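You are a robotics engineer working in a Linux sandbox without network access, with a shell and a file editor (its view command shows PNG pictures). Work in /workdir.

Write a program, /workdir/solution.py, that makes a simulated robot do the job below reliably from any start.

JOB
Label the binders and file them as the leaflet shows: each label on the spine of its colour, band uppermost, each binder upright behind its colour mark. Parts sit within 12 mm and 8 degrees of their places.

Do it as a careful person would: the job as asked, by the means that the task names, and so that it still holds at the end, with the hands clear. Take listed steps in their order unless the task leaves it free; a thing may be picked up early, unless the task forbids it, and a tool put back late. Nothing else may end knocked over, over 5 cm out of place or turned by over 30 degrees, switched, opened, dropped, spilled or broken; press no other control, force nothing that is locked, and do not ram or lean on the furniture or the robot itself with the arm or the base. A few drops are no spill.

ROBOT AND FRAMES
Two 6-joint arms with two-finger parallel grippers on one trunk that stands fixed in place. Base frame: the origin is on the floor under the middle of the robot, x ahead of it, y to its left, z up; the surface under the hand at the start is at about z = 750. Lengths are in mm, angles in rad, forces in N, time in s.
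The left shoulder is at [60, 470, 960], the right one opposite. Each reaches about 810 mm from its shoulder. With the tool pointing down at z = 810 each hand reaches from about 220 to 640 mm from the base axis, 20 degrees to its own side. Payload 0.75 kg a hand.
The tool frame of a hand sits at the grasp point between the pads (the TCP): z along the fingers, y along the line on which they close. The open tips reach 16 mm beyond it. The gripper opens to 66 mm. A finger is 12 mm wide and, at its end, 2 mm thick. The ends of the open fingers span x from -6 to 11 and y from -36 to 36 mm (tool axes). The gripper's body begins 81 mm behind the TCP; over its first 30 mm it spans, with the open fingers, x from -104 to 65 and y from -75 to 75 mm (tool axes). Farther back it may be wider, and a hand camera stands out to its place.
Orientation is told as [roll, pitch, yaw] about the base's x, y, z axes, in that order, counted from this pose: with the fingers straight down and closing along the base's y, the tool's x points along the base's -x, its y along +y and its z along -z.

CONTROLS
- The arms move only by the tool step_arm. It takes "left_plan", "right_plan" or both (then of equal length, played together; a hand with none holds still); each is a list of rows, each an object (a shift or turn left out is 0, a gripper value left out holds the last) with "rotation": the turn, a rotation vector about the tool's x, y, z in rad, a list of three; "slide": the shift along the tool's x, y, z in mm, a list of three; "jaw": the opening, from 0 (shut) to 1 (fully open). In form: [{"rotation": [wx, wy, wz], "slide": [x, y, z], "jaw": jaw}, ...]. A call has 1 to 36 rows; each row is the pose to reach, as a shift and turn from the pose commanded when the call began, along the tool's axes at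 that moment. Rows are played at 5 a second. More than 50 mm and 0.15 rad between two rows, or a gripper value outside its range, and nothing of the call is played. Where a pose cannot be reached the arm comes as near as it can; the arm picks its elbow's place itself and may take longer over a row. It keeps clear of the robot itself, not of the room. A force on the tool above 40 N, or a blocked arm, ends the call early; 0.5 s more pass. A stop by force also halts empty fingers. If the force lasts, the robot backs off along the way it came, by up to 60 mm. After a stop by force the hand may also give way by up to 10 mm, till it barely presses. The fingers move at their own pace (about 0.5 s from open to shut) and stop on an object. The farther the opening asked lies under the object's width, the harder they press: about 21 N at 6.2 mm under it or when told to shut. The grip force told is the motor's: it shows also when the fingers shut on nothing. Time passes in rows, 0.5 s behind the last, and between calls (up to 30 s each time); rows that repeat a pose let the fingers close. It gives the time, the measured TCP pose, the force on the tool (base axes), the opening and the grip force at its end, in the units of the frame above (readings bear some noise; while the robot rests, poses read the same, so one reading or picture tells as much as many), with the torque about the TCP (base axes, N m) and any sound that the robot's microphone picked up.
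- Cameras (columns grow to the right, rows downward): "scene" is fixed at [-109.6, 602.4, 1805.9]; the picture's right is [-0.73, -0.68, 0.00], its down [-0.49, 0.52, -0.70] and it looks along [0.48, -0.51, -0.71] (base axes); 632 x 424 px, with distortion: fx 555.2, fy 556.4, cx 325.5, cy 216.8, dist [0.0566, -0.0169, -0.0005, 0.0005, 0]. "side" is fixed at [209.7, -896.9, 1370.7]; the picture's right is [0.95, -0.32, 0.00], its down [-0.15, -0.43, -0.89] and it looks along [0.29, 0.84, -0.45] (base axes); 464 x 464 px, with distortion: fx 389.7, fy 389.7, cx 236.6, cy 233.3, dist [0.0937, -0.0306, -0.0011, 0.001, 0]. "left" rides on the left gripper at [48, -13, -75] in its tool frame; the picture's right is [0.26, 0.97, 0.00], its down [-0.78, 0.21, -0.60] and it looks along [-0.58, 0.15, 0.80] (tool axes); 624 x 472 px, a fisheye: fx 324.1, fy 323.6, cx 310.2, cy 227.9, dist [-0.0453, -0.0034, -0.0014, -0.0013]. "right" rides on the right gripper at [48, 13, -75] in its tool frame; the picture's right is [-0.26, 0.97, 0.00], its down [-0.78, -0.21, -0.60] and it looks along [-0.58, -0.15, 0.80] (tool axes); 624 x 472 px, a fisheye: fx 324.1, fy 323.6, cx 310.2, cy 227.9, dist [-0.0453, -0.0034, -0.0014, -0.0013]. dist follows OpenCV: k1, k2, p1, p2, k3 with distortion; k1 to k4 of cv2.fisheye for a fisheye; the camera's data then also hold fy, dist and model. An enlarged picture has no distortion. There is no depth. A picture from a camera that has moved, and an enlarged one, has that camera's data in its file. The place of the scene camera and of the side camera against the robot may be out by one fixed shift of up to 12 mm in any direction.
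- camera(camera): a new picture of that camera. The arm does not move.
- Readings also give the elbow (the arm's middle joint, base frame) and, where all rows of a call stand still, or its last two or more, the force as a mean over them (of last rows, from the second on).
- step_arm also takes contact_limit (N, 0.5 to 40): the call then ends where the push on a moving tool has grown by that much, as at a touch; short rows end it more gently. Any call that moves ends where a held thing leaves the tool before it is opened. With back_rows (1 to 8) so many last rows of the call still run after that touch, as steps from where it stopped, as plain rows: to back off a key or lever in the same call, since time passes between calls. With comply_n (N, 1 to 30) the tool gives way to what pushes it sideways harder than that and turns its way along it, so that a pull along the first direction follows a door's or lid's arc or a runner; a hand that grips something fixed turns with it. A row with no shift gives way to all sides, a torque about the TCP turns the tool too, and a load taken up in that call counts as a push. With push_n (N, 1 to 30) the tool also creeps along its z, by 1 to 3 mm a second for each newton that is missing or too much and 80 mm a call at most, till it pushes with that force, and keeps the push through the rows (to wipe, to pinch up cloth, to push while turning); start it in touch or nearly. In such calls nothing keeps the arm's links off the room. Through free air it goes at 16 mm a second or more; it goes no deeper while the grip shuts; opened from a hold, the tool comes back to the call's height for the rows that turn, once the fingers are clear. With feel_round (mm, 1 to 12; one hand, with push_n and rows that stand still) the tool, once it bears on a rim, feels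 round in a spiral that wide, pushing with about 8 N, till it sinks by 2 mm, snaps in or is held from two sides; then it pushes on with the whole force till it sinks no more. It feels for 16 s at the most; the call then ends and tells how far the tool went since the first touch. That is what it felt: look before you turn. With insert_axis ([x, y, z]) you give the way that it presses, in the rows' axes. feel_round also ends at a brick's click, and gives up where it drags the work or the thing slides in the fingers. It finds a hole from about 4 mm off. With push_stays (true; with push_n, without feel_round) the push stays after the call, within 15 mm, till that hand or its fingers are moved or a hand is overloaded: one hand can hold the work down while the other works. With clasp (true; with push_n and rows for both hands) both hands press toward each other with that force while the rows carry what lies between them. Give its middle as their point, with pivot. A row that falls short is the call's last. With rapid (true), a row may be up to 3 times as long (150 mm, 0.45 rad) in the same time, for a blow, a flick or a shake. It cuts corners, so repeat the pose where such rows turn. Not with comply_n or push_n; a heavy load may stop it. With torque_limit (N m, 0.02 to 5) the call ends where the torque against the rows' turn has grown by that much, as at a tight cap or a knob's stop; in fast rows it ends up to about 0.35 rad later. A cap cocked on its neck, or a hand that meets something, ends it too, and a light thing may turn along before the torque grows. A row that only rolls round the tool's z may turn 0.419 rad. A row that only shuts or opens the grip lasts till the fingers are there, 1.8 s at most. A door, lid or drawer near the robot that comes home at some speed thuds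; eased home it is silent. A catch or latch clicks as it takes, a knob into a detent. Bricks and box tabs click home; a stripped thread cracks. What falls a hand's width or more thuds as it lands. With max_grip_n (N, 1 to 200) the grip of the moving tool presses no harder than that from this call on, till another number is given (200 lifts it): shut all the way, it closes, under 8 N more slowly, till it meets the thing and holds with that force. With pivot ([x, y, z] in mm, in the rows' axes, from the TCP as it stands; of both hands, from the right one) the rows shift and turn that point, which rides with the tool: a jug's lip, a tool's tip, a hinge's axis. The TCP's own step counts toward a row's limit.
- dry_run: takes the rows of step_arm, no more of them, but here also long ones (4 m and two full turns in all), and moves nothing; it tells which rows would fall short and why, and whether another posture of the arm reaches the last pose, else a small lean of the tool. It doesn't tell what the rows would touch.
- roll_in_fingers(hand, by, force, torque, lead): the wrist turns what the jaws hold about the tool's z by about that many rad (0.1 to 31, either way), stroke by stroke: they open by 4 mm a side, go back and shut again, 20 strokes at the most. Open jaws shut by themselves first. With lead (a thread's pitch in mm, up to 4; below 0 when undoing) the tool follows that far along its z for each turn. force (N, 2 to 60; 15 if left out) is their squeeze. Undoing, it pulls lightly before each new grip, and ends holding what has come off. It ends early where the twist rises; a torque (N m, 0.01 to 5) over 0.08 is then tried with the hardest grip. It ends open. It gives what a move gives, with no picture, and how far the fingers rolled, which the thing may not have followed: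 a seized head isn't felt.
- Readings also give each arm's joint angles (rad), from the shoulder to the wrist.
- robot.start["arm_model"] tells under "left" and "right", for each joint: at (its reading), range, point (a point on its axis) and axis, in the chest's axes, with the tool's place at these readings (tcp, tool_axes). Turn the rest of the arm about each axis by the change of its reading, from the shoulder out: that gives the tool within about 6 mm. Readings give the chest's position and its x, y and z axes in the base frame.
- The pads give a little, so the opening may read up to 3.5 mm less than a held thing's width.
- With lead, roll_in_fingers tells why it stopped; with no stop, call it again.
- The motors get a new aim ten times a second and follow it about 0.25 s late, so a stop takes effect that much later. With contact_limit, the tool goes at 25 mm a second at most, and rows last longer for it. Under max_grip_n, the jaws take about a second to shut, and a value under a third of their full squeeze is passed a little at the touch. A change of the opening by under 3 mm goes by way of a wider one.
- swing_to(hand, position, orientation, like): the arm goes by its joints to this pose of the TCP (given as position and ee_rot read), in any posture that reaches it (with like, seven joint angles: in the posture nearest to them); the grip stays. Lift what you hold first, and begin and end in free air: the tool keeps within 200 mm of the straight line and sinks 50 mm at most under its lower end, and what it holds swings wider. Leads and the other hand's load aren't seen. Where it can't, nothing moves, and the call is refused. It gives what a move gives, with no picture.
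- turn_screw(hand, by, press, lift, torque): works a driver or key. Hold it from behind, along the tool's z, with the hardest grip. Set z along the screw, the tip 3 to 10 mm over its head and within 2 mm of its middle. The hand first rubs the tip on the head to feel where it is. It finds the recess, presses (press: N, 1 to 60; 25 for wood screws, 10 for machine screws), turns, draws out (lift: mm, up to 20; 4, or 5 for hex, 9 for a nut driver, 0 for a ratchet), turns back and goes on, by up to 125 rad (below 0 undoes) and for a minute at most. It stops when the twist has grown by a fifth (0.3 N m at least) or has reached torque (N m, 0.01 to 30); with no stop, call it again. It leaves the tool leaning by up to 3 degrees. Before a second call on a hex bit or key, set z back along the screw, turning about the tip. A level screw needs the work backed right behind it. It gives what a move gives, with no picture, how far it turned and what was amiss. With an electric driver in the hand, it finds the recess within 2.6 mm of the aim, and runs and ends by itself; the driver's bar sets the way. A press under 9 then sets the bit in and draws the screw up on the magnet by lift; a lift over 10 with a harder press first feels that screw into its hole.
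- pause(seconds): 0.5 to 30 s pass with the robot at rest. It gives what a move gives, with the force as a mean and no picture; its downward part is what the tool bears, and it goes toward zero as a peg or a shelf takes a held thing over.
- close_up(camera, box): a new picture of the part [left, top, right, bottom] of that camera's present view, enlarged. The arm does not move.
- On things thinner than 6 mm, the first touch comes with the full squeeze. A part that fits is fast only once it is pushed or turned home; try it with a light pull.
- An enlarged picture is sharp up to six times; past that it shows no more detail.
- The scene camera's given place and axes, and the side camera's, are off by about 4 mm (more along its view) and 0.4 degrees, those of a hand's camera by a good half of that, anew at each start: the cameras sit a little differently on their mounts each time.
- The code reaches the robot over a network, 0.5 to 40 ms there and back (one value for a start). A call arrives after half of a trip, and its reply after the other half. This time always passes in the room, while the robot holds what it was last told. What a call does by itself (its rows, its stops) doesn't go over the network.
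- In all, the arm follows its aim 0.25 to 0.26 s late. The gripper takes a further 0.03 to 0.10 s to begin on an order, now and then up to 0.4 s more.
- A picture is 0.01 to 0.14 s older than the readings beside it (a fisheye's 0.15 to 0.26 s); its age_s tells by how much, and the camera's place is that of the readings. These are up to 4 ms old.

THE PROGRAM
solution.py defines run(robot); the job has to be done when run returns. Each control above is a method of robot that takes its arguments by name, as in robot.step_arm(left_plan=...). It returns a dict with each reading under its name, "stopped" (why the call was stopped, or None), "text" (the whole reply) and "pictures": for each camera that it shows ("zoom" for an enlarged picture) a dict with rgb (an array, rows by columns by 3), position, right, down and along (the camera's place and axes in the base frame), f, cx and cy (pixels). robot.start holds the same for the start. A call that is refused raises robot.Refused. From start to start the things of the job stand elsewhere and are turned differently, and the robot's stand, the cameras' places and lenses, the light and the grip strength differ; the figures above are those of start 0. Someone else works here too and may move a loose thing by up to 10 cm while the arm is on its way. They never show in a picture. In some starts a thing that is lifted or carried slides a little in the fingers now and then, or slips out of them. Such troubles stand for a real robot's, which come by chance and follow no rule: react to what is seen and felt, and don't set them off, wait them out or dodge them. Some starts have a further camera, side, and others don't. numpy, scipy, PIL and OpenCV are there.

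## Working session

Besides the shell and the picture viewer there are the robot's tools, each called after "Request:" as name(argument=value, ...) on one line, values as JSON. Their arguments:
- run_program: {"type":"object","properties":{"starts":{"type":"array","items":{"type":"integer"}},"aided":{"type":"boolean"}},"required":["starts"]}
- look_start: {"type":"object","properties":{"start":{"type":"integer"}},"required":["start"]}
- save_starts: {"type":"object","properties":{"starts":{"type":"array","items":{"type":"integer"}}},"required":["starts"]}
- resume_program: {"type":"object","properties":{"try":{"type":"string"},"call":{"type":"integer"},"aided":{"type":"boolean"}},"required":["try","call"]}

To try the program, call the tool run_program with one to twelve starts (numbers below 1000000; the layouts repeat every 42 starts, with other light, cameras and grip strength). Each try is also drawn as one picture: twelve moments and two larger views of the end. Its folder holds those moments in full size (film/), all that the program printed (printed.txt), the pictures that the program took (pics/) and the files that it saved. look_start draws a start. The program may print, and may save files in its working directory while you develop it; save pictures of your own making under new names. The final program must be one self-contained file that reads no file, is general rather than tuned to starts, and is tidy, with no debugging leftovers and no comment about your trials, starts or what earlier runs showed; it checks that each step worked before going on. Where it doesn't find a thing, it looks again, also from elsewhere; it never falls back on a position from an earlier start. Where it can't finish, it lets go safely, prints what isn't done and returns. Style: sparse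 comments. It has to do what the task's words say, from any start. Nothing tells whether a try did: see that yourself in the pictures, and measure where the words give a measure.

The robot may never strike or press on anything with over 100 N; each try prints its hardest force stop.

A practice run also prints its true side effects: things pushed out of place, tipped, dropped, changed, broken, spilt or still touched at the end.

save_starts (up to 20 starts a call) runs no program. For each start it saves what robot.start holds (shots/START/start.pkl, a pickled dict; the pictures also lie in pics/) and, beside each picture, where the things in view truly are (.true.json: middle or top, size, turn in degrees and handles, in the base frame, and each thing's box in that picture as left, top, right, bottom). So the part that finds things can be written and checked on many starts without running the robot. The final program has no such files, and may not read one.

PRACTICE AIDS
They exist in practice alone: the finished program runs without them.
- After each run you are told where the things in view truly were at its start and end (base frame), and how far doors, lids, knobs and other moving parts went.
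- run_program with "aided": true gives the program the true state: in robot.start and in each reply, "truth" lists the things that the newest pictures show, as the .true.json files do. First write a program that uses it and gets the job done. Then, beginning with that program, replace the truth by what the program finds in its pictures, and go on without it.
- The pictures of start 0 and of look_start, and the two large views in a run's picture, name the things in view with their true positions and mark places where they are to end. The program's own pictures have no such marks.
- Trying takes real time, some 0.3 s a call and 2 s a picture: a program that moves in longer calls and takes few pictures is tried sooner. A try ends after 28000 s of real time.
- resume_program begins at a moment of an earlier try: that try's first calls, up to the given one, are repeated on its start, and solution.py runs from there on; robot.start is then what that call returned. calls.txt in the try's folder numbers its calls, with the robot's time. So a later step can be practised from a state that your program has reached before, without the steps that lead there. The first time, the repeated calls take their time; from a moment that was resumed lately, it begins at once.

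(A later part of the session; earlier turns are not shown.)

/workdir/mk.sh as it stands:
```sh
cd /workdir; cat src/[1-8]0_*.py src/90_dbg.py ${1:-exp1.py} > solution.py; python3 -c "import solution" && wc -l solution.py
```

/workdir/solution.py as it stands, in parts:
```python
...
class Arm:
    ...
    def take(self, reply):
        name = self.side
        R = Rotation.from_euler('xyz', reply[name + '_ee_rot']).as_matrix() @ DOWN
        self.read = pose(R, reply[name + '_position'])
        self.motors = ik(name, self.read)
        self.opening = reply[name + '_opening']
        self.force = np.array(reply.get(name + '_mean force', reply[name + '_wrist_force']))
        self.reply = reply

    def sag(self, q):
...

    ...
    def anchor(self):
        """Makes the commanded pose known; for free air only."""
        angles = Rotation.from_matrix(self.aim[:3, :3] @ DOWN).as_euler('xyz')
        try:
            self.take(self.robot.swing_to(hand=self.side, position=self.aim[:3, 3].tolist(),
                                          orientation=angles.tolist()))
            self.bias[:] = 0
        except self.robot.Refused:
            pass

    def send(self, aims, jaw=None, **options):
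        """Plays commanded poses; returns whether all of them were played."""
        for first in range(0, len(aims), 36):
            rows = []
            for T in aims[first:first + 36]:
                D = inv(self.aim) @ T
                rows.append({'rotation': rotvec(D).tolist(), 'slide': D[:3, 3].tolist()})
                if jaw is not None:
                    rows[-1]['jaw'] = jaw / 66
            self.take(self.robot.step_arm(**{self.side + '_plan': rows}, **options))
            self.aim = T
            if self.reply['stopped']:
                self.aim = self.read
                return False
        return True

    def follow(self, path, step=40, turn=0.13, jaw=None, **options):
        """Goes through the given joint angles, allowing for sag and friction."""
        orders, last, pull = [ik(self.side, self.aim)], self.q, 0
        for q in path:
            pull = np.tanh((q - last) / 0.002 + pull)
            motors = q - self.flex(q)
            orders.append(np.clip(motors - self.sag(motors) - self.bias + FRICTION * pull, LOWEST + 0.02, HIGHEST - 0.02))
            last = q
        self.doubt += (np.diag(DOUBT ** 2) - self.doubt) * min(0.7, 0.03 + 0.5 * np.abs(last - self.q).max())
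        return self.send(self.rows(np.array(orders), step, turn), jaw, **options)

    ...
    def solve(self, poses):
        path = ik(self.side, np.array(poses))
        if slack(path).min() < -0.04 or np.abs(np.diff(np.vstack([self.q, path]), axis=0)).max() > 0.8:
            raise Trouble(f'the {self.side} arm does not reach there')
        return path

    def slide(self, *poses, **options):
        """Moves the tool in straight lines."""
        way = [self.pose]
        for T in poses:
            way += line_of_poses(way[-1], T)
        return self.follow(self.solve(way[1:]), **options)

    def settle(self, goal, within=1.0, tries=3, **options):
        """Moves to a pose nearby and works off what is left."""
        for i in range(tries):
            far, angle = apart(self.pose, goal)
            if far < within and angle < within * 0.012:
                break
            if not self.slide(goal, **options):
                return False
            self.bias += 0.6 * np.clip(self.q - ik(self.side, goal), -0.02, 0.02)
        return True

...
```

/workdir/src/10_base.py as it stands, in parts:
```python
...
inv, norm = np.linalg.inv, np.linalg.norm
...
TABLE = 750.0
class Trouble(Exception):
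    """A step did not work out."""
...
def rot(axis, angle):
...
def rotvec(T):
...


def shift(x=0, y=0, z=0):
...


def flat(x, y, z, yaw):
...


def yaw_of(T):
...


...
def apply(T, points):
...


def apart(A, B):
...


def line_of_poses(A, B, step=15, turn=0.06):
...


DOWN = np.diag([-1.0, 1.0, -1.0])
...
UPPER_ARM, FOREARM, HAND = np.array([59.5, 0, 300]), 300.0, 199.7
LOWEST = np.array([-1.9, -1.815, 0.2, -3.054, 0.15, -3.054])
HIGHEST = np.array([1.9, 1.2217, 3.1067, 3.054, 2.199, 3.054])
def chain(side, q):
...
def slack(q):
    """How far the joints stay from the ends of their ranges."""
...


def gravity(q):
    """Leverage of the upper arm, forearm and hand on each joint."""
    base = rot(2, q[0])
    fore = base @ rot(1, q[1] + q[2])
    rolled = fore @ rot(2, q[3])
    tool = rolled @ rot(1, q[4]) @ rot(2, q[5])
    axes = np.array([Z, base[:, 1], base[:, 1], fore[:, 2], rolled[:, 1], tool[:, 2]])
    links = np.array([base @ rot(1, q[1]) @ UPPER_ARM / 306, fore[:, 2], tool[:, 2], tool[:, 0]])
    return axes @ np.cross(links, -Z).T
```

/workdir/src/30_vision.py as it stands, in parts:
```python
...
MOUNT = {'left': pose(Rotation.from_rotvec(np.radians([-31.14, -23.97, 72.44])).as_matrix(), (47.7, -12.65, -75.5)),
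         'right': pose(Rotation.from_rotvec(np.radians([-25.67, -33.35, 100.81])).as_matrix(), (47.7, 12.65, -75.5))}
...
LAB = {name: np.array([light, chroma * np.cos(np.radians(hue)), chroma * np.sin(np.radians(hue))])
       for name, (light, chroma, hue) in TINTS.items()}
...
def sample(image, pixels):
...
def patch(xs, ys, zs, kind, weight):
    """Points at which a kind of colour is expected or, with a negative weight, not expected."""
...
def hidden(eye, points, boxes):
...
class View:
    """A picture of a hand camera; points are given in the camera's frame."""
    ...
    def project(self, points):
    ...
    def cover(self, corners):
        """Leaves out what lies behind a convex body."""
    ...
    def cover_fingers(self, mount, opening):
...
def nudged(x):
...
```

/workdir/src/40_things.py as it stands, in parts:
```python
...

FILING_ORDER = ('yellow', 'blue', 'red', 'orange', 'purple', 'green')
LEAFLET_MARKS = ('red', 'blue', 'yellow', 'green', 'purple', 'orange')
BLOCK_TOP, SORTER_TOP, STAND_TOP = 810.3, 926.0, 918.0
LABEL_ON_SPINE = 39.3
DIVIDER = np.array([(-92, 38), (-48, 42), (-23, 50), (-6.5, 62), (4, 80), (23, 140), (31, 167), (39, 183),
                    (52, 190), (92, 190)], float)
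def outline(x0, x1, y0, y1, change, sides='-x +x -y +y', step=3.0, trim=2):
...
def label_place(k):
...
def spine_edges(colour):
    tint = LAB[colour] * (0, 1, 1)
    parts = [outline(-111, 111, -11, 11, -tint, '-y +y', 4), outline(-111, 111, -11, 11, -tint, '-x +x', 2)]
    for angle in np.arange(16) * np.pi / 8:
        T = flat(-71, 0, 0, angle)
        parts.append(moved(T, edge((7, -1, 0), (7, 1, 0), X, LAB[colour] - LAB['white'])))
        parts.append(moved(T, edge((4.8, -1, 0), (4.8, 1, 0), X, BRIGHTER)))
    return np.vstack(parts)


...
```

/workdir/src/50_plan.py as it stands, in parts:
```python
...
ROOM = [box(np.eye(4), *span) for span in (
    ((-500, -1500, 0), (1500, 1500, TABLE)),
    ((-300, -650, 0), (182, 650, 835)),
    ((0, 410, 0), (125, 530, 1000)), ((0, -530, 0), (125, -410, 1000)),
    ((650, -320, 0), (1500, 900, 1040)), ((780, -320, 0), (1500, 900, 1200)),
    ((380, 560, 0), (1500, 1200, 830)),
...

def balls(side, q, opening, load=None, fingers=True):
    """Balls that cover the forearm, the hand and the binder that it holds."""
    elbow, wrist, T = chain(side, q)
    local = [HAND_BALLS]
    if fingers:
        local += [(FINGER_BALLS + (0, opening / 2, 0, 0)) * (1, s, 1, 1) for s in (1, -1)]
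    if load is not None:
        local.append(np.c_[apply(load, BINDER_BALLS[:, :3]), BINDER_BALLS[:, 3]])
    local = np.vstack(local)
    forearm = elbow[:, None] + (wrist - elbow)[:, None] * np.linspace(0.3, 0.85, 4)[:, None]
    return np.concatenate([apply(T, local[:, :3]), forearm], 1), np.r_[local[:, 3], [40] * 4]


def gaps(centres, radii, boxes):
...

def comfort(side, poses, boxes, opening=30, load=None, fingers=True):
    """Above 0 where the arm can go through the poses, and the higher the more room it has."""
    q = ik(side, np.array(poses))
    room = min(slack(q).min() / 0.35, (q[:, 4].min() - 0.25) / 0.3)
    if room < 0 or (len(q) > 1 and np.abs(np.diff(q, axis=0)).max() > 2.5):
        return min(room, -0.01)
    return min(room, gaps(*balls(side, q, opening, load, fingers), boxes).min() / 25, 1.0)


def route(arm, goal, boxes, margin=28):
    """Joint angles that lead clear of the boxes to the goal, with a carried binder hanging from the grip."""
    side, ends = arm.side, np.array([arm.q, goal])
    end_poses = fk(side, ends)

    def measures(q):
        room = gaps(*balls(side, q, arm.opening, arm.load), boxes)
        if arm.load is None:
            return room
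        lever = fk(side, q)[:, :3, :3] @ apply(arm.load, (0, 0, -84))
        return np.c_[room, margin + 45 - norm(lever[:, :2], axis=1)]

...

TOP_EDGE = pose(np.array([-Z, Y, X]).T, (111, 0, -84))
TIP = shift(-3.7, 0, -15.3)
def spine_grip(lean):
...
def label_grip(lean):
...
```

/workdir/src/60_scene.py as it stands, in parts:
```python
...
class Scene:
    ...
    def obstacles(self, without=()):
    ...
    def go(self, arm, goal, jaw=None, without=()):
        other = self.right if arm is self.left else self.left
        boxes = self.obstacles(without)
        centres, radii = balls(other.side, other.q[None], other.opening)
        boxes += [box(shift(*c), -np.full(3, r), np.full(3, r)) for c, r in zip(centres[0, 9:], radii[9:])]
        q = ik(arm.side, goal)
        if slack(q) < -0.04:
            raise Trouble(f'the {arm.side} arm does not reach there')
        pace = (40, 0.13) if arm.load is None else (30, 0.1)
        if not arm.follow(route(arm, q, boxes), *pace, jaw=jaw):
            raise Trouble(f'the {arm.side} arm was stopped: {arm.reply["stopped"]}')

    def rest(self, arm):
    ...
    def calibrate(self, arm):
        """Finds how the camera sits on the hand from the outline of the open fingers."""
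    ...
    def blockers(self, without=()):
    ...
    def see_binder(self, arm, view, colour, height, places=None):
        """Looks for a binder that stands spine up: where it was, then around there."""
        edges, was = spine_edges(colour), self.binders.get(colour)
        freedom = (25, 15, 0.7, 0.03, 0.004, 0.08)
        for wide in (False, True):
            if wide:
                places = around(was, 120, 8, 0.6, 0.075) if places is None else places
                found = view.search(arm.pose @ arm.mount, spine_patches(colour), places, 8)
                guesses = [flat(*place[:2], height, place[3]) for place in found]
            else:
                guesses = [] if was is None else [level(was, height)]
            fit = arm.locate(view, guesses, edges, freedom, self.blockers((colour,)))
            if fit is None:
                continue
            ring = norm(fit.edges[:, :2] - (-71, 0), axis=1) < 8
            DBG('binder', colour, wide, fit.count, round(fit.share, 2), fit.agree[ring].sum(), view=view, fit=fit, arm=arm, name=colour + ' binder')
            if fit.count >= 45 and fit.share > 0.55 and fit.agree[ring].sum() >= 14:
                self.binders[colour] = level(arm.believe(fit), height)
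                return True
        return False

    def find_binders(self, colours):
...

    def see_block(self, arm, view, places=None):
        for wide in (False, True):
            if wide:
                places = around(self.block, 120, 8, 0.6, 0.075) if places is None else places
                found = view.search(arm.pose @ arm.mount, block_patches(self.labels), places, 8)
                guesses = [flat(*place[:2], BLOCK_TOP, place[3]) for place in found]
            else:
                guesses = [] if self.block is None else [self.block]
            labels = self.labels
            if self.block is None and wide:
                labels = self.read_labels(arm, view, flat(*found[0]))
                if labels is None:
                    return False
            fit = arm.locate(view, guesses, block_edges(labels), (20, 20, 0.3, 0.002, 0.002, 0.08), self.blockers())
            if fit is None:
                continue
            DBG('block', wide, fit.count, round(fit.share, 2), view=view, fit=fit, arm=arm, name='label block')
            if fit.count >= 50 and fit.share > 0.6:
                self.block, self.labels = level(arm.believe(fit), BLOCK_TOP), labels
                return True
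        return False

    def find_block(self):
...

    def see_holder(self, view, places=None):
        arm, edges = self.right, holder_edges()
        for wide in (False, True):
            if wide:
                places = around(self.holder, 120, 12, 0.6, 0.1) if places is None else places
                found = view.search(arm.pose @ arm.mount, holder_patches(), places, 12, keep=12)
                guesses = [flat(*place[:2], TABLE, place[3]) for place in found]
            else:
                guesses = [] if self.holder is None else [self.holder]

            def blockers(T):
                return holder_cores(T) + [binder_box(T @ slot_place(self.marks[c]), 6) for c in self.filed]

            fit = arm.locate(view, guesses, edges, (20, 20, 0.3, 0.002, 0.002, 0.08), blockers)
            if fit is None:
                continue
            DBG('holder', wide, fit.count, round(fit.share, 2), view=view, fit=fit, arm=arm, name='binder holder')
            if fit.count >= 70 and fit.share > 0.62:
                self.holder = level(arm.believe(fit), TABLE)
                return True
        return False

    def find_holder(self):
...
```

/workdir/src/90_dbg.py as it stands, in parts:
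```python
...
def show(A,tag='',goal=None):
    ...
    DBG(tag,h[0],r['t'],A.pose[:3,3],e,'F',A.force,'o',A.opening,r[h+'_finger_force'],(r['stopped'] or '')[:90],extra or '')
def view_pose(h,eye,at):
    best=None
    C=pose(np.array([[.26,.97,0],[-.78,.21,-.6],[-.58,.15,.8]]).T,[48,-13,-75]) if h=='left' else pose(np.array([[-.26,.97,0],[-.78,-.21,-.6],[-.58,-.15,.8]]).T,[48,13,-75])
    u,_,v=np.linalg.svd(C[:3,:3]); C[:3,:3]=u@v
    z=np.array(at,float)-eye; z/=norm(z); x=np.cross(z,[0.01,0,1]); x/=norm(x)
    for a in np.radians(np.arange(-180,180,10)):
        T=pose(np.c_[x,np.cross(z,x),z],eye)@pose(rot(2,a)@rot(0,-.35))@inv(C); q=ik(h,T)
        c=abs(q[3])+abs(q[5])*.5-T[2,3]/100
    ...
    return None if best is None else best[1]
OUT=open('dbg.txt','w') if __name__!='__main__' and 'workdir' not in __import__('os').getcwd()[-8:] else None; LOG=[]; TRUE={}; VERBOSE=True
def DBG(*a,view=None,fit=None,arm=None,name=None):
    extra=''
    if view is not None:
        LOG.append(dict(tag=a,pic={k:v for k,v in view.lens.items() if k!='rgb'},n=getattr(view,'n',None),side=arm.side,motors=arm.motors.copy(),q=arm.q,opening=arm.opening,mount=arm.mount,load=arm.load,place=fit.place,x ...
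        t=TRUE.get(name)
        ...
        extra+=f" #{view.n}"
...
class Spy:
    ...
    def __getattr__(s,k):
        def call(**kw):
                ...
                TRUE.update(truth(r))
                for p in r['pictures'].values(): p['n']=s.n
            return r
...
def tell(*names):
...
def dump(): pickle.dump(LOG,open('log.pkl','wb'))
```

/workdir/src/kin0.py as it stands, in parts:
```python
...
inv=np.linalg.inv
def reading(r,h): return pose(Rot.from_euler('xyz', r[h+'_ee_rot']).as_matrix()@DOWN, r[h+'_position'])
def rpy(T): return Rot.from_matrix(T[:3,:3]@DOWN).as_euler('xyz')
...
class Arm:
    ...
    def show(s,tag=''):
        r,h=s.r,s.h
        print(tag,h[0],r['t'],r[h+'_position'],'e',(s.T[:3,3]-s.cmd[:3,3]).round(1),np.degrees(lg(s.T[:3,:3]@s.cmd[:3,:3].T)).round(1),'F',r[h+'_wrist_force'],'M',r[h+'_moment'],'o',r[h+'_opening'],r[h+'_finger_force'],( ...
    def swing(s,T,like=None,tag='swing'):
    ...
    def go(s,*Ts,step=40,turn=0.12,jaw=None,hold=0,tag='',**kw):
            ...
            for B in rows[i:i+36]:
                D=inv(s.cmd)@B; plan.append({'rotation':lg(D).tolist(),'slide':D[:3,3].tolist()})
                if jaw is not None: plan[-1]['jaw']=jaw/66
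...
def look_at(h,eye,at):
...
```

```bash
cd /workdir; cat > src/20_arm.py <<'E'
# --------------------------------------------------------------------- arms

SAG = np.array([[0, 0, 0, 0], [21, 9, 4, 0], [0, 10.5, 3, 0], [0, 0, 9, 0], [0, 0, 6, -1.5], [0, 0, 0, -1.5]]) / 1000
FRICTION = np.array([4.3, 9.5, 7.5, 2.8, 2.0, 4.5]) / 1000
# The hand's error against the readings: a turn about each joint's axis, and a shift of the TCP.
FIRST_DOUBT = np.array([0.012, 0.01, 0.01, 0.055, 0.02, 0.04, 2.5, 2.5, 2.5])
DRIFT = np.array([0.002, 0.003, 0.003, 0.01, 0.01, 0.004, 1.5, 1.5, 2.0])


class Arm:
    """One soft arm: q are the motors' angles, poses are the hand's true ones as far as they are known."""

    def __init__(self, robot, side):
        self.robot, self.side = robot, side
        self.error, self.doubt = np.zeros(9), np.diag(FIRST_DOUBT ** 2)
        self.bias = np.zeros(6)
        self.mount = MOUNT[side]
        self.load = None
        self.take(robot.start)
        self.aim = fk(side, self.q - sag(self.q))

    def take(self, reply):
        name = self.side
        R = Rotation.from_euler('xyz', reply[name + '_ee_rot']).as_matrix() @ DOWN
        self.q = ik(name, pose(R, reply[name + '_position']))
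        self.opening = reply[name + '_opening']
        self.force = np.array(reply.get(name + '_mean force', reply[name + '_wrist_force']))
        self.reply = reply

    def fk(self, q, more=0):
        error = self.error + more
        T = fk(self.side, q + error[:6])
        T[..., :3, 3] = fk(self.side, q)[..., :3, 3] + error[6:]
        return T

    def ik(self, T):
        T = np.array(T, float)
        T[..., :3, 3] -= self.error[6:]
        q, want = ik(self.side, T), T.copy()
        for _ in range(2):
            read, true = fk(self.side, q)[..., :3, :3], fk(self.side, q + self.error[:6])[..., :3, :3]
            want[..., :3, :3] = read @ np.swapaxes(true, -1, -2) @ T[..., :3, :3]
            q = ik(self.side, want)
        return q

    @property
    def pose(self):
        return self.fk(self.q)

    @property
    def camera(self):
        return self.pose @ self.mount

    def anchor(self):
        """Makes the commanded pose known; for free air only."""
        angles = Rotation.from_matrix(self.aim[:3, :3] @ DOWN).as_euler('xyz')
        try:
            self.take(self.robot.swing_to(hand=self.side, position=self.aim[:3, 3].tolist(),
                                          orientation=angles.tolist()))
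            self.bias[:] = 0
        except self.robot.Refused:
            pass

    def send(self, aims, jaw=None, **options):
        """Plays commanded poses; returns whether all of them were played."""
        for first in range(0, len(aims), 36):
            rows = []
            for T in aims[first:first + 36]:
                D = inv(self.aim) @ T
                rows.append({'rotation': rotvec(D).tolist(), 'slide': D[:3, 3].tolist()})
                if jaw is not None:
                    rows[-1]['jaw'] = jaw / 66
            self.take(self.robot.step_arm(**{self.side + '_plan': rows}, **options))
            self.aim = T
            if self.reply['stopped']:
                self.aim = fk(self.side, self.q)
                return False
        return True

    def follow(self, path, step=40, turn=0.13, jaw=None, **options):
        """Goes through the given joint angles, allowing for sag and friction."""
        orders, last, pull = [ik(self.side, self.aim)], self.q, 0
        for q in path:
            pull = np.tanh((q - last) / 0.002 + pull)
            orders.append(np.clip(q - sag(q) - self.bias + FRICTION * pull, LOWEST + 0.02, HIGHEST - 0.02))
            last = q
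        change = min(1, 0.05 + np.abs(last - self.q).max())
        fade = np.r_[np.ones(6), np.full(3, 1 - 0.2 * change)]
        self.error = self.error * fade
        self.doubt = self.doubt * np.outer(fade, fade) + np.diag(DRIFT ** 2) * change
        return self.send(self.rows(np.array(orders), step, turn), jaw, **options)

    def rows(self, orders, step, turn):
        fine = np.vstack([orders[:1]] + [np.linspace(a, b, int(np.abs(b - a).max() / 0.004) + 2)[1:]
                                         for a, b in zip(orders, orders[1:])])
        T = fk(self.side, fine)
        along = np.cumsum(np.maximum.reduce([norm(np.diff(T[:, :3, 3], axis=0), axis=1) / step,
                                             norm(rotvec(inv(T[:-1]) @ T[1:]), axis=1) / turn,
                                             np.abs(np.diff(fine, axis=0)).max(1) / 0.2]))
        marks = np.linspace(0, along[-1], int(along[-1]) + 2)[1:]
        return list(T[1 + np.minimum(np.searchsorted(along, marks), len(along) - 1)])

    def slide(self, *poses, **options):
        """Moves the tool in straight lines."""
        way = [self.pose]
        for T in poses:
            way += line_of_poses(way[-1], T)
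        path = self.ik(way[1:])
        if slack(path).min() < -0.08 or np.abs(np.diff(np.vstack([self.q, path]), axis=0)).max() > 0.8:
            raise Trouble(f'the {self.side} arm does not reach there')
        return self.follow(path, **options)

    def settle(self, goal, within=1.0, tries=3, **options):
        """Moves to a pose nearby and works off what is left."""
        for _ in range(tries):
            far, angle = apart(self.pose, goal)
            if far < within and angle < within * 0.012:
                break
            if not self.slide(goal, **options):
                return False
            self.bias += 0.6 * np.clip(self.q - self.ik(goal), -0.02, 0.02)
        return True

    def jaw(self, opening, rows=1, **options):
        self.send([self.aim] * rows, opening, **options)
        return self.opening

    def view(self, fingers=False):
        self.take(self.robot.pause(seconds=0.5))
        view = View(self.robot.camera(camera=self.side)['pictures'][self.side])
        if not fingers:
            view.cover_fingers(self.mount, self.opening)
        if self.load is not None:
            view.cover(apply(inv(self.mount) @ self.load, BINDER_CORNERS))
        return view

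    def locate(self, view, guesses, edges, freedom, blockers=(), earlier=None, reaches=(14, 8, 4, 3)):
        """Fits a thing's place and the arm's error to a picture; with an earlier fit, the thing has not moved since."""
        spread, best = np.zeros((15, 15)), None
        if earlier is None:
            spread[9:, 9:] = np.diag(np.square(freedom))
        else:
            spread[:] = earlier.spread
            spread[6:9, 9:] = spread[9:, 6:9] = 0
            spread[9:12, 9:12] += np.eye(3)
        spread[:9, :9] = self.doubt
        for T in guesses:
            boxes = blockers(T) if callable(blockers) else blockers
            seen = edges[~hidden(self.camera[:3, 3], apply(T, edges[:, :3]), boxes)]
            if len(seen) < 12:
                continue
            fit = view.fit(seen, lambda x: inv(self.fk(self.q, x[:9]) @ self.mount) @ T @ nudged(x[9:]), spread, reaches)
            fit.place, fit.edges = T @ nudged(fit.x[9:]), seen
            fit.strain = fit.x[:9] @ inv(self.doubt) @ fit.x[:9]
            fit.merit = fit.count * fit.share - fit.strain / 2
            if best is None or fit.merit > best.merit:
                best = fit
        return best

    def believe(self, fit):
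        self.error, self.doubt = self.error + fit.x[:9], fit.spread[:9, :9] + np.diag(DRIFT ** 2) * 0.02
        self.last_fit = fit
        return fit.place


E
python3 - <<'E'
import re
s=open('src/10_base.py').read()
s=s.replace('''def gravity(q):
    """Leverage of the upper arm, forearm and hand on each joint."""''','''def sag(q):
    """How far each joint gives under the upper arm, the forearm and the hand."""''').replace("    return axes @ np.cross(links, -Z).T","    return (SAG * (axes @ np.cross(links, -Z).T)).sum(1)")
open('src/10_base.py','w').write(s)
s=open('src/50_plan.py').read()
s=s.replace("def balls(side, q,","def balls(arm, q,").replace("    elbow, wrist, T = chain(side, q)\n","    elbow, T = chain(arm.side, q)[0], arm.fk(q)\n    wrist = T[:, :3, 3] - HAND * T[:, :3, 2]\n")
s=s.replace("def comfort(side,","def comfort(arm,").replace("q = ik(side, np.array(poses))","q = arm.ik(poses)").replace("balls(side, q","balls(arm, q")
a=s.index("def route"); b=s.index("TOP_EDGE")
s=s[:a]+s[a:b].replace("side, ends = arm.side, np.array([arm.q, goal])","ends = np.array([arm.q, goal])").replace("fk(side, ","arm.fk(").replace("ik(side, ","arm.ik(").replace("{side}","{arm.side}")+'''def viewpoint(arm, points, boxes, distance, avoid=(), seed=0):
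    """A tool pose from which the open hand's camera sees the points, away from the given places."""
    random, middle, n = np.random.default_rng(seed), points.mean(0), 1500
    toward = np.c_[random.normal(size=(n, 2)) * 0.4, -np.ones(n)]
    toward /= norm(toward, axis=1)[:, None]
    across = np.cross(toward, rot(2, random.uniform(-np.pi, np.pi, n))[:, 0])
    across /= norm(across, axis=1)[:, None]
    T = np.tile(np.eye(4), (n, 1, 1))
    T[:, :3, :3] = np.stack([np.cross(across, toward), across, toward], -1) @ rot(1, random.uniform(0.15, 0.45, n))
    T[:, :3, 3] = middle - toward * distance * random.uniform(0.9, 1.15, (n, 1)) - T[:, :3, :3] @ arm.mount[:3, 3]
    q = arm.ik(T)
    usable = (slack(q) > 0.15) & (q[:, 4] > 0.4) & (gaps(*balls(arm, q, 66), boxes).min(1) > 30)
    T, q = T[usable], q[usable]
    if not len(T):
        raise Trouble(f'the {arm.side} hand finds no place to look from')
    view = View(arm.robot.start['pictures'][arm.side])
    view.cover_fingers(arm.mount, 66)
    shown = sample(view.clear, view.project(apply(inv(T @ arm.mount), points))).mean(1)
    score = shown - 0.08 * np.abs(q - arm.q).max(1)
    for k, tool in enumerate(T):
        score[k] -= hidden(apply(tool, arm.mount[:3, 3]), points[::4], boxes[len(ROOM):]).mean()
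    for place in avoid:
        score += np.minimum(norm(T[:, :2, 3] - place[:2, 3], axis=1), 0.7 * distance) / distance
    return T[np.argmax(score)]


'''+s[b:]
open('src/50_plan.py','w').write(s)
s=open('src/40_things.py').read()
s=s.replace("    for angle in np.arange(16)","""    for x in (2.3, 76.4):
        parts.append(outline(x - 0.6, x + 0.6, -6, 6, LAB[colour] - LAB['white'], '-x +x', 2, 1))
    for angle in np.arange(16)""")
s=s.replace("DIVIDER = ","BINDER_CORNERS = np.array([(x, y, z) for x in (-111, 111) for y in (-12, 12) for z in (-168, 0)], float)\nDIVIDER = ")
s=s.replace("FILING_ORDER = ('yellow', 'blue', 'red', 'orange', 'purple', 'green')\n","")
open('src/40_things.py','w').write(s)
s=open('src/60_scene.py').read()
s=s.replace("balls(other.side,","balls(other,").replace("q = ik(arm.side, goal)","q = arm.ik(goal)").replace("arm.pose @ arm.mount","arm.camera").replace("< -0.04","< -0.08")
s=s.replace("""            ring = norm(fit.edges[:, :2] - (-71, 0), axis=1) < 8
""","""            ring = norm(fit.edges[:, :2] - (-71, 0), axis=1) < 8
            across = fit.agree[np.abs(fit.edges[:, 4]) > 0.5].sum()
""").replace("fit.agree[ring].sum(), view","fit.agree[ring].sum(), across, round(fit.strain), view").replace("and fit.agree[ring].sum() >= 14:","and across >= 8 and (was is not None or fit.agree[ring].sum() >= 14):").replace("fit.share > 0.55","fit.share > 0.6")
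s=s.replace("def see_block(self, arm, view, places=None):","def see_block(self, arm, view, places=None, earlier=None):").replace("0.08), self.blockers())","0.08), self.blockers(),\n                             None if wide else earlier)").replace("DBG('block', wide, fit.count, round(fit.share, 2),","DBG('block', wide, fit.count, round(fit.share, 2), round(fit.strain),").replace("DBG('holder', wide, fit.count, round(fit.share, 2),","DBG('holder', wide, fit.count, round(fit.share, 2), round(fit.strain),")
s=s.replace("    def see_holder(",'''    def look_at(self, arm, points, distance, see, avoid=()):
        """Tries one viewpoint after another until see(view) succeeds."""
        tried = list(avoid)
        for attempt in range(3):
            tried.append(viewpoint(arm, points, self.obstacles(), distance * (1 + 0.2 * attempt), tried, attempt))
            self.go(arm, tried[-1], jaw=66)
            if see(arm.view()):
                return True
        return False

    def look_at_block(self, arm, avoid=(), earlier=None):
        points = apply(self.block, patch([-50, -15, 25], np.linspace(-105, 105, 7), 1, '', 0)[0])
        if not self.look_at(arm, points, 300, lambda view: self.see_block(arm, view, earlier=earlier), avoid):
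            self.find_block()

    def align(self, arm):
        """Sees the block from two places, which tells how the hand is turned against the readings."""
        for _ in range(3):
            self.look_at_block(arm, [arm.pose], arm.last_fit)
            DBG('error', arm.side, arm.error * np.r_[[1000] * 6, 1, 1, 1], np.sqrt(np.diag(arm.doubt))[5] * 1000)
            if arm.doubt[5, 5] < 0.02 ** 2:
                break

    def see_holder(''')
open('src/60_scene.py','w').write(s)
s=open('src/90_dbg.py').read()
s=s.replace("motors=arm.motors.copy(),q=arm.q,","q=arm.q,error=arm.error.copy(),doubt=arm.doubt.copy(),")
s=s[:s.index("def view_pose")]+s[s.index("OUT=open"):]
open('src/90_dbg.py','w').write(s)
E
cat > src/70_job.py <<'E'
# ---------------------------------------------------------------------- job

def lifted(T, height):
    return shift(z=height) @ T


def backed(T, distance):
    return T @ shift(z=-distance)


class Job(Scene):

    def survey(self):
        for arm in self.arms.values():
            arm.anchor()
            self.calibrate(arm)
        self.find_block()
        self.align(self.right)
        self.find_holder()
        self.look_at_block(self.left)
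        self.align(self.left)
        missing = self.find_binders(LEAFLET_MARKS)
        if missing:
            raise Trouble(f'not to be seen: the {", ".join(missing)} binder')
        places = np.array(list(self.binders.values()))
        self.sorter = flat(*places[:, :2, 3].mean(0), TABLE, np.median([yaw_of(T) for T in places]))

    def home_in(self, arm, goal, see, within=2.0):
        """Looks and corrects until the hand stands where goal() wants it."""
        for _ in range(4):
            if not see(arm.view()):
                return False
            far, angle = apart(arm.pose, goal())
            DBG('  home', round(far, 1), round(np.degrees(angle), 1))
            if far > 40:
                self.go(arm, goal())
            elif not arm.settle(goal(), within / 2):
                return False
            if far < 3 * within and angle < 0.05:
                return True
        return False

    def label_choice(self, colour, without=()):
        label, boxes, options = self.block @ label_place(self.labels[colour]), self.obstacles(without), []
        for arm in self.arms.values():
            for lean in np.radians([8, 15, 22, 30, 37]):
                grip = label @ label_grip(lean)
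                room = comfort(arm, [grip, lifted(grip, 25), lifted(grip, 50)], boxes, fingers=False)
                options.append((min(room, 0.6) - 0.3 * abs(lean - 0.3) + 0.02 * (arm is self.right), room, arm, lean))
        return max(options, key=lambda option: option[0])[1:]

    def take_label(self, colour, arm, lean):
        def grip():
            return self.block @ label_place(self.labels[colour]) @ label_grip(lean)

        self.go(arm, lifted(grip(), 45), jaw=30)
        if not (self.home_in(arm, lambda: lifted(grip(), 45), lambda view: self.see_block(arm, view), 8)
                and self.home_in(arm, lambda: lifted(grip(), 14), lambda view: self.see_block(arm, view))):
            raise Trouble('the label block is not where it was')
        arm.settle(grip(), 0.8, step=10)
        show(arm, 'at label', grip())
        self.see_block(arm, arm.view())
        arm.jaw(0, max_grip_n=8)
        show(arm, 'shut', grip())
        self.see_block(arm, arm.view()); tell(colour + ' spine label')
        arm.slide(lifted(arm.pose, 45), step=6)
        show(arm, 'lifted')
        arm.view(); tell(colour + ' spine label')

    def take_binder(self, colour, lean):
        arm = self.left

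        def grip():
            return self.binders[colour] @ spine_grip(lean)

        def see(view):
            return self.see_binder(arm, view, colour, SORTER_TOP)

        self.go(arm, lifted(grip(), 70), jaw=36)
        if not (self.home_in(arm, lambda: lifted(grip(), 70), see, 8) and self.home_in(arm, lambda: lifted(grip(), 36), see)):
            raise Trouble(f'the {colour} binder is not where it was')
        arm.slide(grip(), step=10)
        show(arm, 'at binder', grip())
        arm.jaw(0, max_grip_n=200)
        show(arm, 'shut', grip())
        arm.load = inv(arm.pose) @ self.binders.pop(colour)
        arm.slide(lifted(arm.pose, 60), shift(-60, 0, 195) @ arm.pose, step=20)
        show(arm, 'lifted')

    def stand_binder(self, colour, station):
        arm = self.left
        self.go(arm, lifted(station, 35) @ inv(arm.load))
        arm.settle(lifted(station, 12) @ inv(arm.load), 1.5)
        show(arm, 'over station'); arm.view(); tell(colour + ' binder')
        arm.slide(lifted(station, -3) @ inv(arm.load), step=5)
        show(arm, 'down', station @ inv(arm.load))
        arm.jaw(24, 2)
        arm.jaw(50, 2)
        self.binders[colour], arm.load = station, None
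        arm.slide(lifted(arm.pose, 70), step=20)
        self.see_binder(arm, arm.view(), colour, STAND_TOP); tell(colour + ' binder')

    def lay_label(self, colour, arm, lean):
        def goal(height):
            return lifted(self.binders[colour] @ shift(LABEL_ON_SPINE) @ label_grip(lean), height)

        def see(view):
            return self.see_binder(arm, view, colour, STAND_TOP)

        self.go(arm, goal(50))
        if not (self.home_in(arm, lambda: goal(50), see, 8) and self.home_in(arm, lambda: goal(18), see)):
            raise Trouble(f'the {colour} binder is not where it was')
        arm.settle(goal(6), 0.8, step=8)
        show(arm, 'over spine', goal(6)); arm.view(); tell(colour + ' spine label', colour + ' binder')
        arm.jaw(30, 2)
        arm.view(); tell(colour + ' spine label', colour + ' binder')
        arm.slide(lifted(arm.pose, 40), step=10)
        arm.view(); tell(colour + ' spine label', colour + ' binder')


E
cat > exp1.py <<'E'
def run(robot):
    S=Job(Spy(robot))
    try:
        S.survey()
        c='orange'
        S.take_binder(c,.45); S.stand_binder(c,flat(255,-60,STAND_TOP,-np.pi/2))
        room,A,lean=S.label_choice(c); DBG(room,A.side,lean)
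        S.rest(S.left if A is S.right else S.right)
        S.take_label(c,A,lean); S.lay_label(c,A,lean)
    finally: dump()
E
bash mk.sh
```

```text
1119 solution.py
```

Request:
run_program(starts=[2,34], aided=true)

```text
start 2: the program crashed; ended at 91 s after 79 calls; force stops 0; side effects: lb label orange is still touched; picture: runs/022_start2/film.png
truly, at the start (base frame, mm): binder holder middle [607.0, -451.0, 845.0], turned 0.0 degrees; red binder middle [500.0, 246.0, 842.0], turned -63.0 degrees; red spine label middle [387.0, -52.0, 810.0], turned -72.0 degrees; blue binder middle [441.0, 364.0, 842.0], turned -63.0 degrees; blue spine label middle [421.0, -155.0, 810.0], turned -72.0 degrees; yellow binder middle [540.0, 167.0, 842.0], turned -63.0 degrees; yellow spine label middle [376.0, -18.0, 810.0], turned -72.0 degrees; green binder middle [461.0, 325.0, 842.0], turned -63.0 degrees; green spine label middle [432.0, -189.0, 810.0], turned -72.0 degrees; purple binder middle [520.0, 207.0, 842.0], turned -63.0 degrees; purple spine label middle [398.0, -86.0, 810.0], turned -72.0 degrees; orange binder middle [481.0, 285.0, 842.0], turned -63.0 degrees; orange spine label middle [409.0, -121.0, 810.0], turned -72.0 degrees; label block middle [428.0, -96.0, 780.0], turned -72.0 degrees; leaflet middle [666.0, -136.0, 889.0], turned -102.0 degrees; slotted sorter middle [490.0, 266.0, 775.0], turned -63.0 degrees
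truly, at the end (base frame, mm): binder holder middle [607.0, -451.0, 845.0], turned 0.0 degrees; red binder middle [500.0, 246.0, 842.0], turned -63.0 degrees; red spine label middle [387.0, -52.0, 810.0], turned -72.0 degrees; blue binder middle [441.0, 364.0, 842.0], turned -63.0 degrees; blue spine label middle [421.0, -155.0, 810.0], turned -72.0 degrees; yellow binder middle [540.0, 167.0, 842.0], turned -63.0 degrees; yellow spine label middle [376.0, -18.0, 810.0], turned -72.0 degrees; green binder middle [461.0, 325.0, 842.0], turned -63.0 degrees; green spine label middle [432.0, -189.0, 810.0], turned -72.0 degrees; purple binder middle [520.0, 207.0, 842.0], turned -63.0 degrees; purple spine label middle [398.0, -86.0, 810.0], turned -72.0 degrees; orange binder middle [254.0, -63.0, 834.0], turned 180.0 degrees; orange spine label middle [259.0, -99.0, 965.0], turned -180.0 degrees; label block middle [428.0, -96.0, 780.0], turned -72.0 degrees; leaflet middle [666.0, -136.0, 889.0], turned -102.0 degrees; lower shell middle [460.0, 553.0, 760.0], turned -90.0 degrees
Traceback (most recent call last):
  File "solution.py", line 1118, in run
    S.take_label(c,A,lean); S.lay_label(c,A,lean)
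                            ~~~~~~~~~~~^^^^^^^^^^
  File "solution.py", line 1070, in lay_label
    raise Trouble(f'the {colour} binder is not where it was')
<run_path>.Trouble: the orange binder is not where it was

start 34: the program crashed; ended at 23 s after 23 calls; force stops 0; side effects: none; picture: runs/022_start34/film.png
truly, at the start (base frame, mm): binder holder middle [565.0, -316.0, 845.0], turned -124.0 degrees; red binder middle [523.0, 371.0, 842.0], turned -82.0 degrees; red spine label middle [538.0, 141.0, 810.0], turned -127.0 degrees; blue binder middle [504.0, 502.0, 842.0], turned -82.0 degrees; blue spine label middle [473.0, 55.0, 810.0], turned -127.0 degrees; yellow binder middle [535.0, 284.0, 842.0], turned -82.0 degrees; yellow spine label middle [560.0, 170.0, 810.0], turned -127.0 degrees; green binder middle [510.0, 458.0, 842.0], turned -82.0 degrees; green spine label middle [452.0, 26.0, 810.0], turned -127.0 degrees; purple binder middle [529.0, 327.0, 842.0], turned -82.0 degrees; purple spine label middle [517.0, 112.0, 810.0], turned -127.0 degrees; orange binder middle [517.0, 415.0, 842.0], turned -82.0 degrees; orange spine label middle [495.0, 83.0, 810.0], turned -127.0 degrees; label block middle [526.0, 83.0, 780.0], turned -127.0 degrees; leaflet middle [698.0, 43.0, 889.0], turned -90.0 degrees; slotted sorter middle [520.0, 393.0, 775.0], turned -82.0 degrees
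truly, at the end (base frame, mm): binder holder middle [565.0, -316.0, 845.0], turned -124.0 degrees; red binder middle [523.0, 371.0, 842.0], turned -82.0 degrees; red spine label middle [538.0, 141.0, 810.0], turned -127.0 degrees; blue binder middle [504.0, 502.0, 842.0], turned -82.0 degrees; blue spine label middle [473.0, 55.0, 810.0], turned -127.0 degrees; yellow binder middle [535.0, 284.0, 842.0], turned -82.0 degrees; yellow spine label middle [560.0, 170.0, 810.0], turned -127.0 degrees; green binder middle [510.0, 458.0, 842.0], turned -82.0 degrees; green spine label middle [452.0, 26.0, 810.0], turned -127.0 degrees; purple binder middle [529.0, 327.0, 842.0], turned -82.0 degrees; purple spine label middle [517.0, 112.0, 810.0], turned -127.0 degrees; orange binder middle [517.0, 415.0, 842.0], turned -82.0 degrees; orange spine label middle [495.0, 83.0, 810.0], turned -127.0 degrees; slotted sorter middle [520.0, 393.0, 775.0], turned -82.0 degrees; label block middle [526.0, 83.0, 780.0], turned -127.0 degrees; lower shell middle [460.0, 653.0, 760.0], turned -90.0 degrees
Traceback (most recent call last):
  File "solution.py", line 1113, in run
    S.survey()
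    ~~~~~~~~^^
  File "solution.py", line 975, in survey
    self.find_block()
    ~~~~~~~~~~~~~~~^^
  File "solution.py", line 905, in find_block
    if not any(self.see_block(self.right, view, places) for view in self.survey_views(self.right, 'block')):
           ~~~^^^^^^^^^^^^^^^^^^^^^^^^^^^^^^^^^^^^^^^^^^^^^^^^^^^^^^^^^^^^^^^^^^^^^^^^^^^^^^^^^^^^^^^^^^^^^
  File "solution.py", line 905, in <genexpr>
    if not any(self.see_block(self.right, view, places) for view in self.survey_views(self.right, 'block')):
                                                                    ~~~~~~~~~~~~~~~~~^^^^^^^^^^^^^^^^^^^^^
  File "solution.py", line 812, in survey_views
    self.go(arm, flat(x, y, z, yaw) @ grasp((0, 0, 0), lean), jaw=66)
    ~~~~~~~^^^^^^^^^^^^^^^^^^^^^^^^^^^^^^^^^^^^^^^^^^^^^^^^^^^^^^^^^^
  File "solution.py", line 801, in go
    raise Trouble(f'the {arm.side} arm does not reach there')
<run_path>.Trouble: the right arm does not reach there
```

```bash
cd /workdir; cat runs/022*/dbg.txt | cut -c1-170
```

```text
mount left [ 1.6 -1.2  2.1] 0.84 
mount right [-0.2 -1.1 -0.5] 0.67 
mount right [-0.3 -1.1 -0.5] 0.88 
block True 415 1.0 2 | err [-2.3 -5.4] -3.6 #14
block False 414 1.0 3 | err [ 4.5 -1.3] -1.4 #17
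error right [  6.6  -2.9  -2.9 -74.7 -16.1 -45.   -1.6  -0.2  -0.4] 19.87144628015217 
holder True 421 0.66 1 | err [ -2.5 -10.9] -0.9 #20
block False 406 0.99 1 | err [-0.   0.5] -0.5 #23
block False 405 1.0 1 | err [2.1 1.4] 0.1 #26
error left [ -1.2  -1.   -1.   14.4 -16.8  -3.5  -0.2  -0.3   2.9] 15.73633054493875 
binder red True 136 0.76 25 53 0 | err [ 0.6 -0.2] 0.1 #29
binder blue True 172 0.97 32 52 0 | err [-1.5  0.2] -0.1 #29
binder yellow True 124 0.95 32 43 0 | err [-1.4  2.2] 0.9 #29
binder green True 175 0.98 32 55 0 | err [-1.9  0.5] 0.1 #29
binder purple True 155 0.89 32 46 0 | err [-1.8  1.6] 0.7 #29
binder orange True 155 0.87 32 53 0 | err [-2.2  2.4] 0.2 #29
binder orange False 101 1.0 0 29 0 | err [-2.2  1. ] -0.1 #32
  home 3.0 0.2 
binder orange False 99 0.98 0 27 0 | err [-2.2  1. ] -0.1 #34
  home 34.5 0.2 
binder orange False 107 0.97 0 26 0 | err [-1.2  1.5] -0.1 #38
  home 0.9 0.3 
at binder l 44.8 [476.6 284.4 918.9] e [-0.3 -0.6  0.5] 0.2 F [ 1.5 -0.9  3.4] o 36.0 0.1   
shut l 45.7 [476.8 284.6 918.6] e [-0.1 -0.4  0.2] 0.2 F [ 1.4 -0.4  4.3] o 21.6 21.0   
lifted l 48.6 [ 415.   283.5 1108.5]  F [ 0.2  0.8 -6.3] o 21.6 21.5   
over station l 56.0 [254.3 -57.1 923.7]  F [-5.6  9.2 -2.4] o 21.6 21.4   
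   true ('orange binder', [254.0, -64.0, 848.0], 179.0, 89) 
down l 58.5 [254.7 -57.4 910.2] e [ 0.  -1.  -0.4] 0.4 F [-0.4 -2.7  4.1] o 21.6 20.8   
binder orange False 98 0.95 0 24 1 | err [0.7 1.3] -0.1 #53
   true ('orange binder', [254.0, -63.0, 834.0], 180.0, 90) 
1.0 right 0.2617993877991494 
block False 311 0.93 0 | err [-1.7 -2.8] -0.5 #57
  home 6.0 0.5 
block False 295 0.92 0 | err [-1.5 -2.7] -0.4 #60
  home 31.1 0.4 
block False 209 0.9 0 | err [-1.5 -2.9] -0.3 #65
  home 0.4 0.2 
at label r 79.5 [ 389.5 -131.4  822.1] e [ 0.1 -1.5 -0.4] 0.5 F [-3.2 -4.  -1.2] o 30.0 0.1   
block False 165 0.89 0 | err [-1.5 -3. ] -0.2 #70
shut r 82.0 [ 389.5 -129.   822.7] e [0.  0.9 0.2] 0.2 F [-1.4 -1.2 -0.6] o 17.6 6.9   
block False 181 0.9 0 | err [-1.7 -2.7] -0.2 #73
   true ('orange spine label', [409.0, -120.0, 810.0], -73.0, 0) 
lifted r 85.4 [ 388.8 -127.9  865.8]  F [-0.9  0.  -4.4] o 17.6 6.6   
   true ('orange spine label', [409.0, -120.0, 854.0], -72.0, 0) 
binder orange False 28 0.35 0 11 0 | err [1.  0.6] -1.8 #79
binder orange True 54 0.49 0 14 0 | err [ -3.4 -38.2] -0.9 #79
mount left [-0.6 -0.7  2.7] 0.61 
mount left [-0.6 -0.7  2.6] 0.63 
mount left [-0.5 -0.8  2.8] 0.82 
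mount right [ 0.7 -0.5  3. ] 0.75 
mount right [ 0.8 -0.5  3.1] 0.7 
mount right [ 0.7 -0.5  3.2] 0.89 
```

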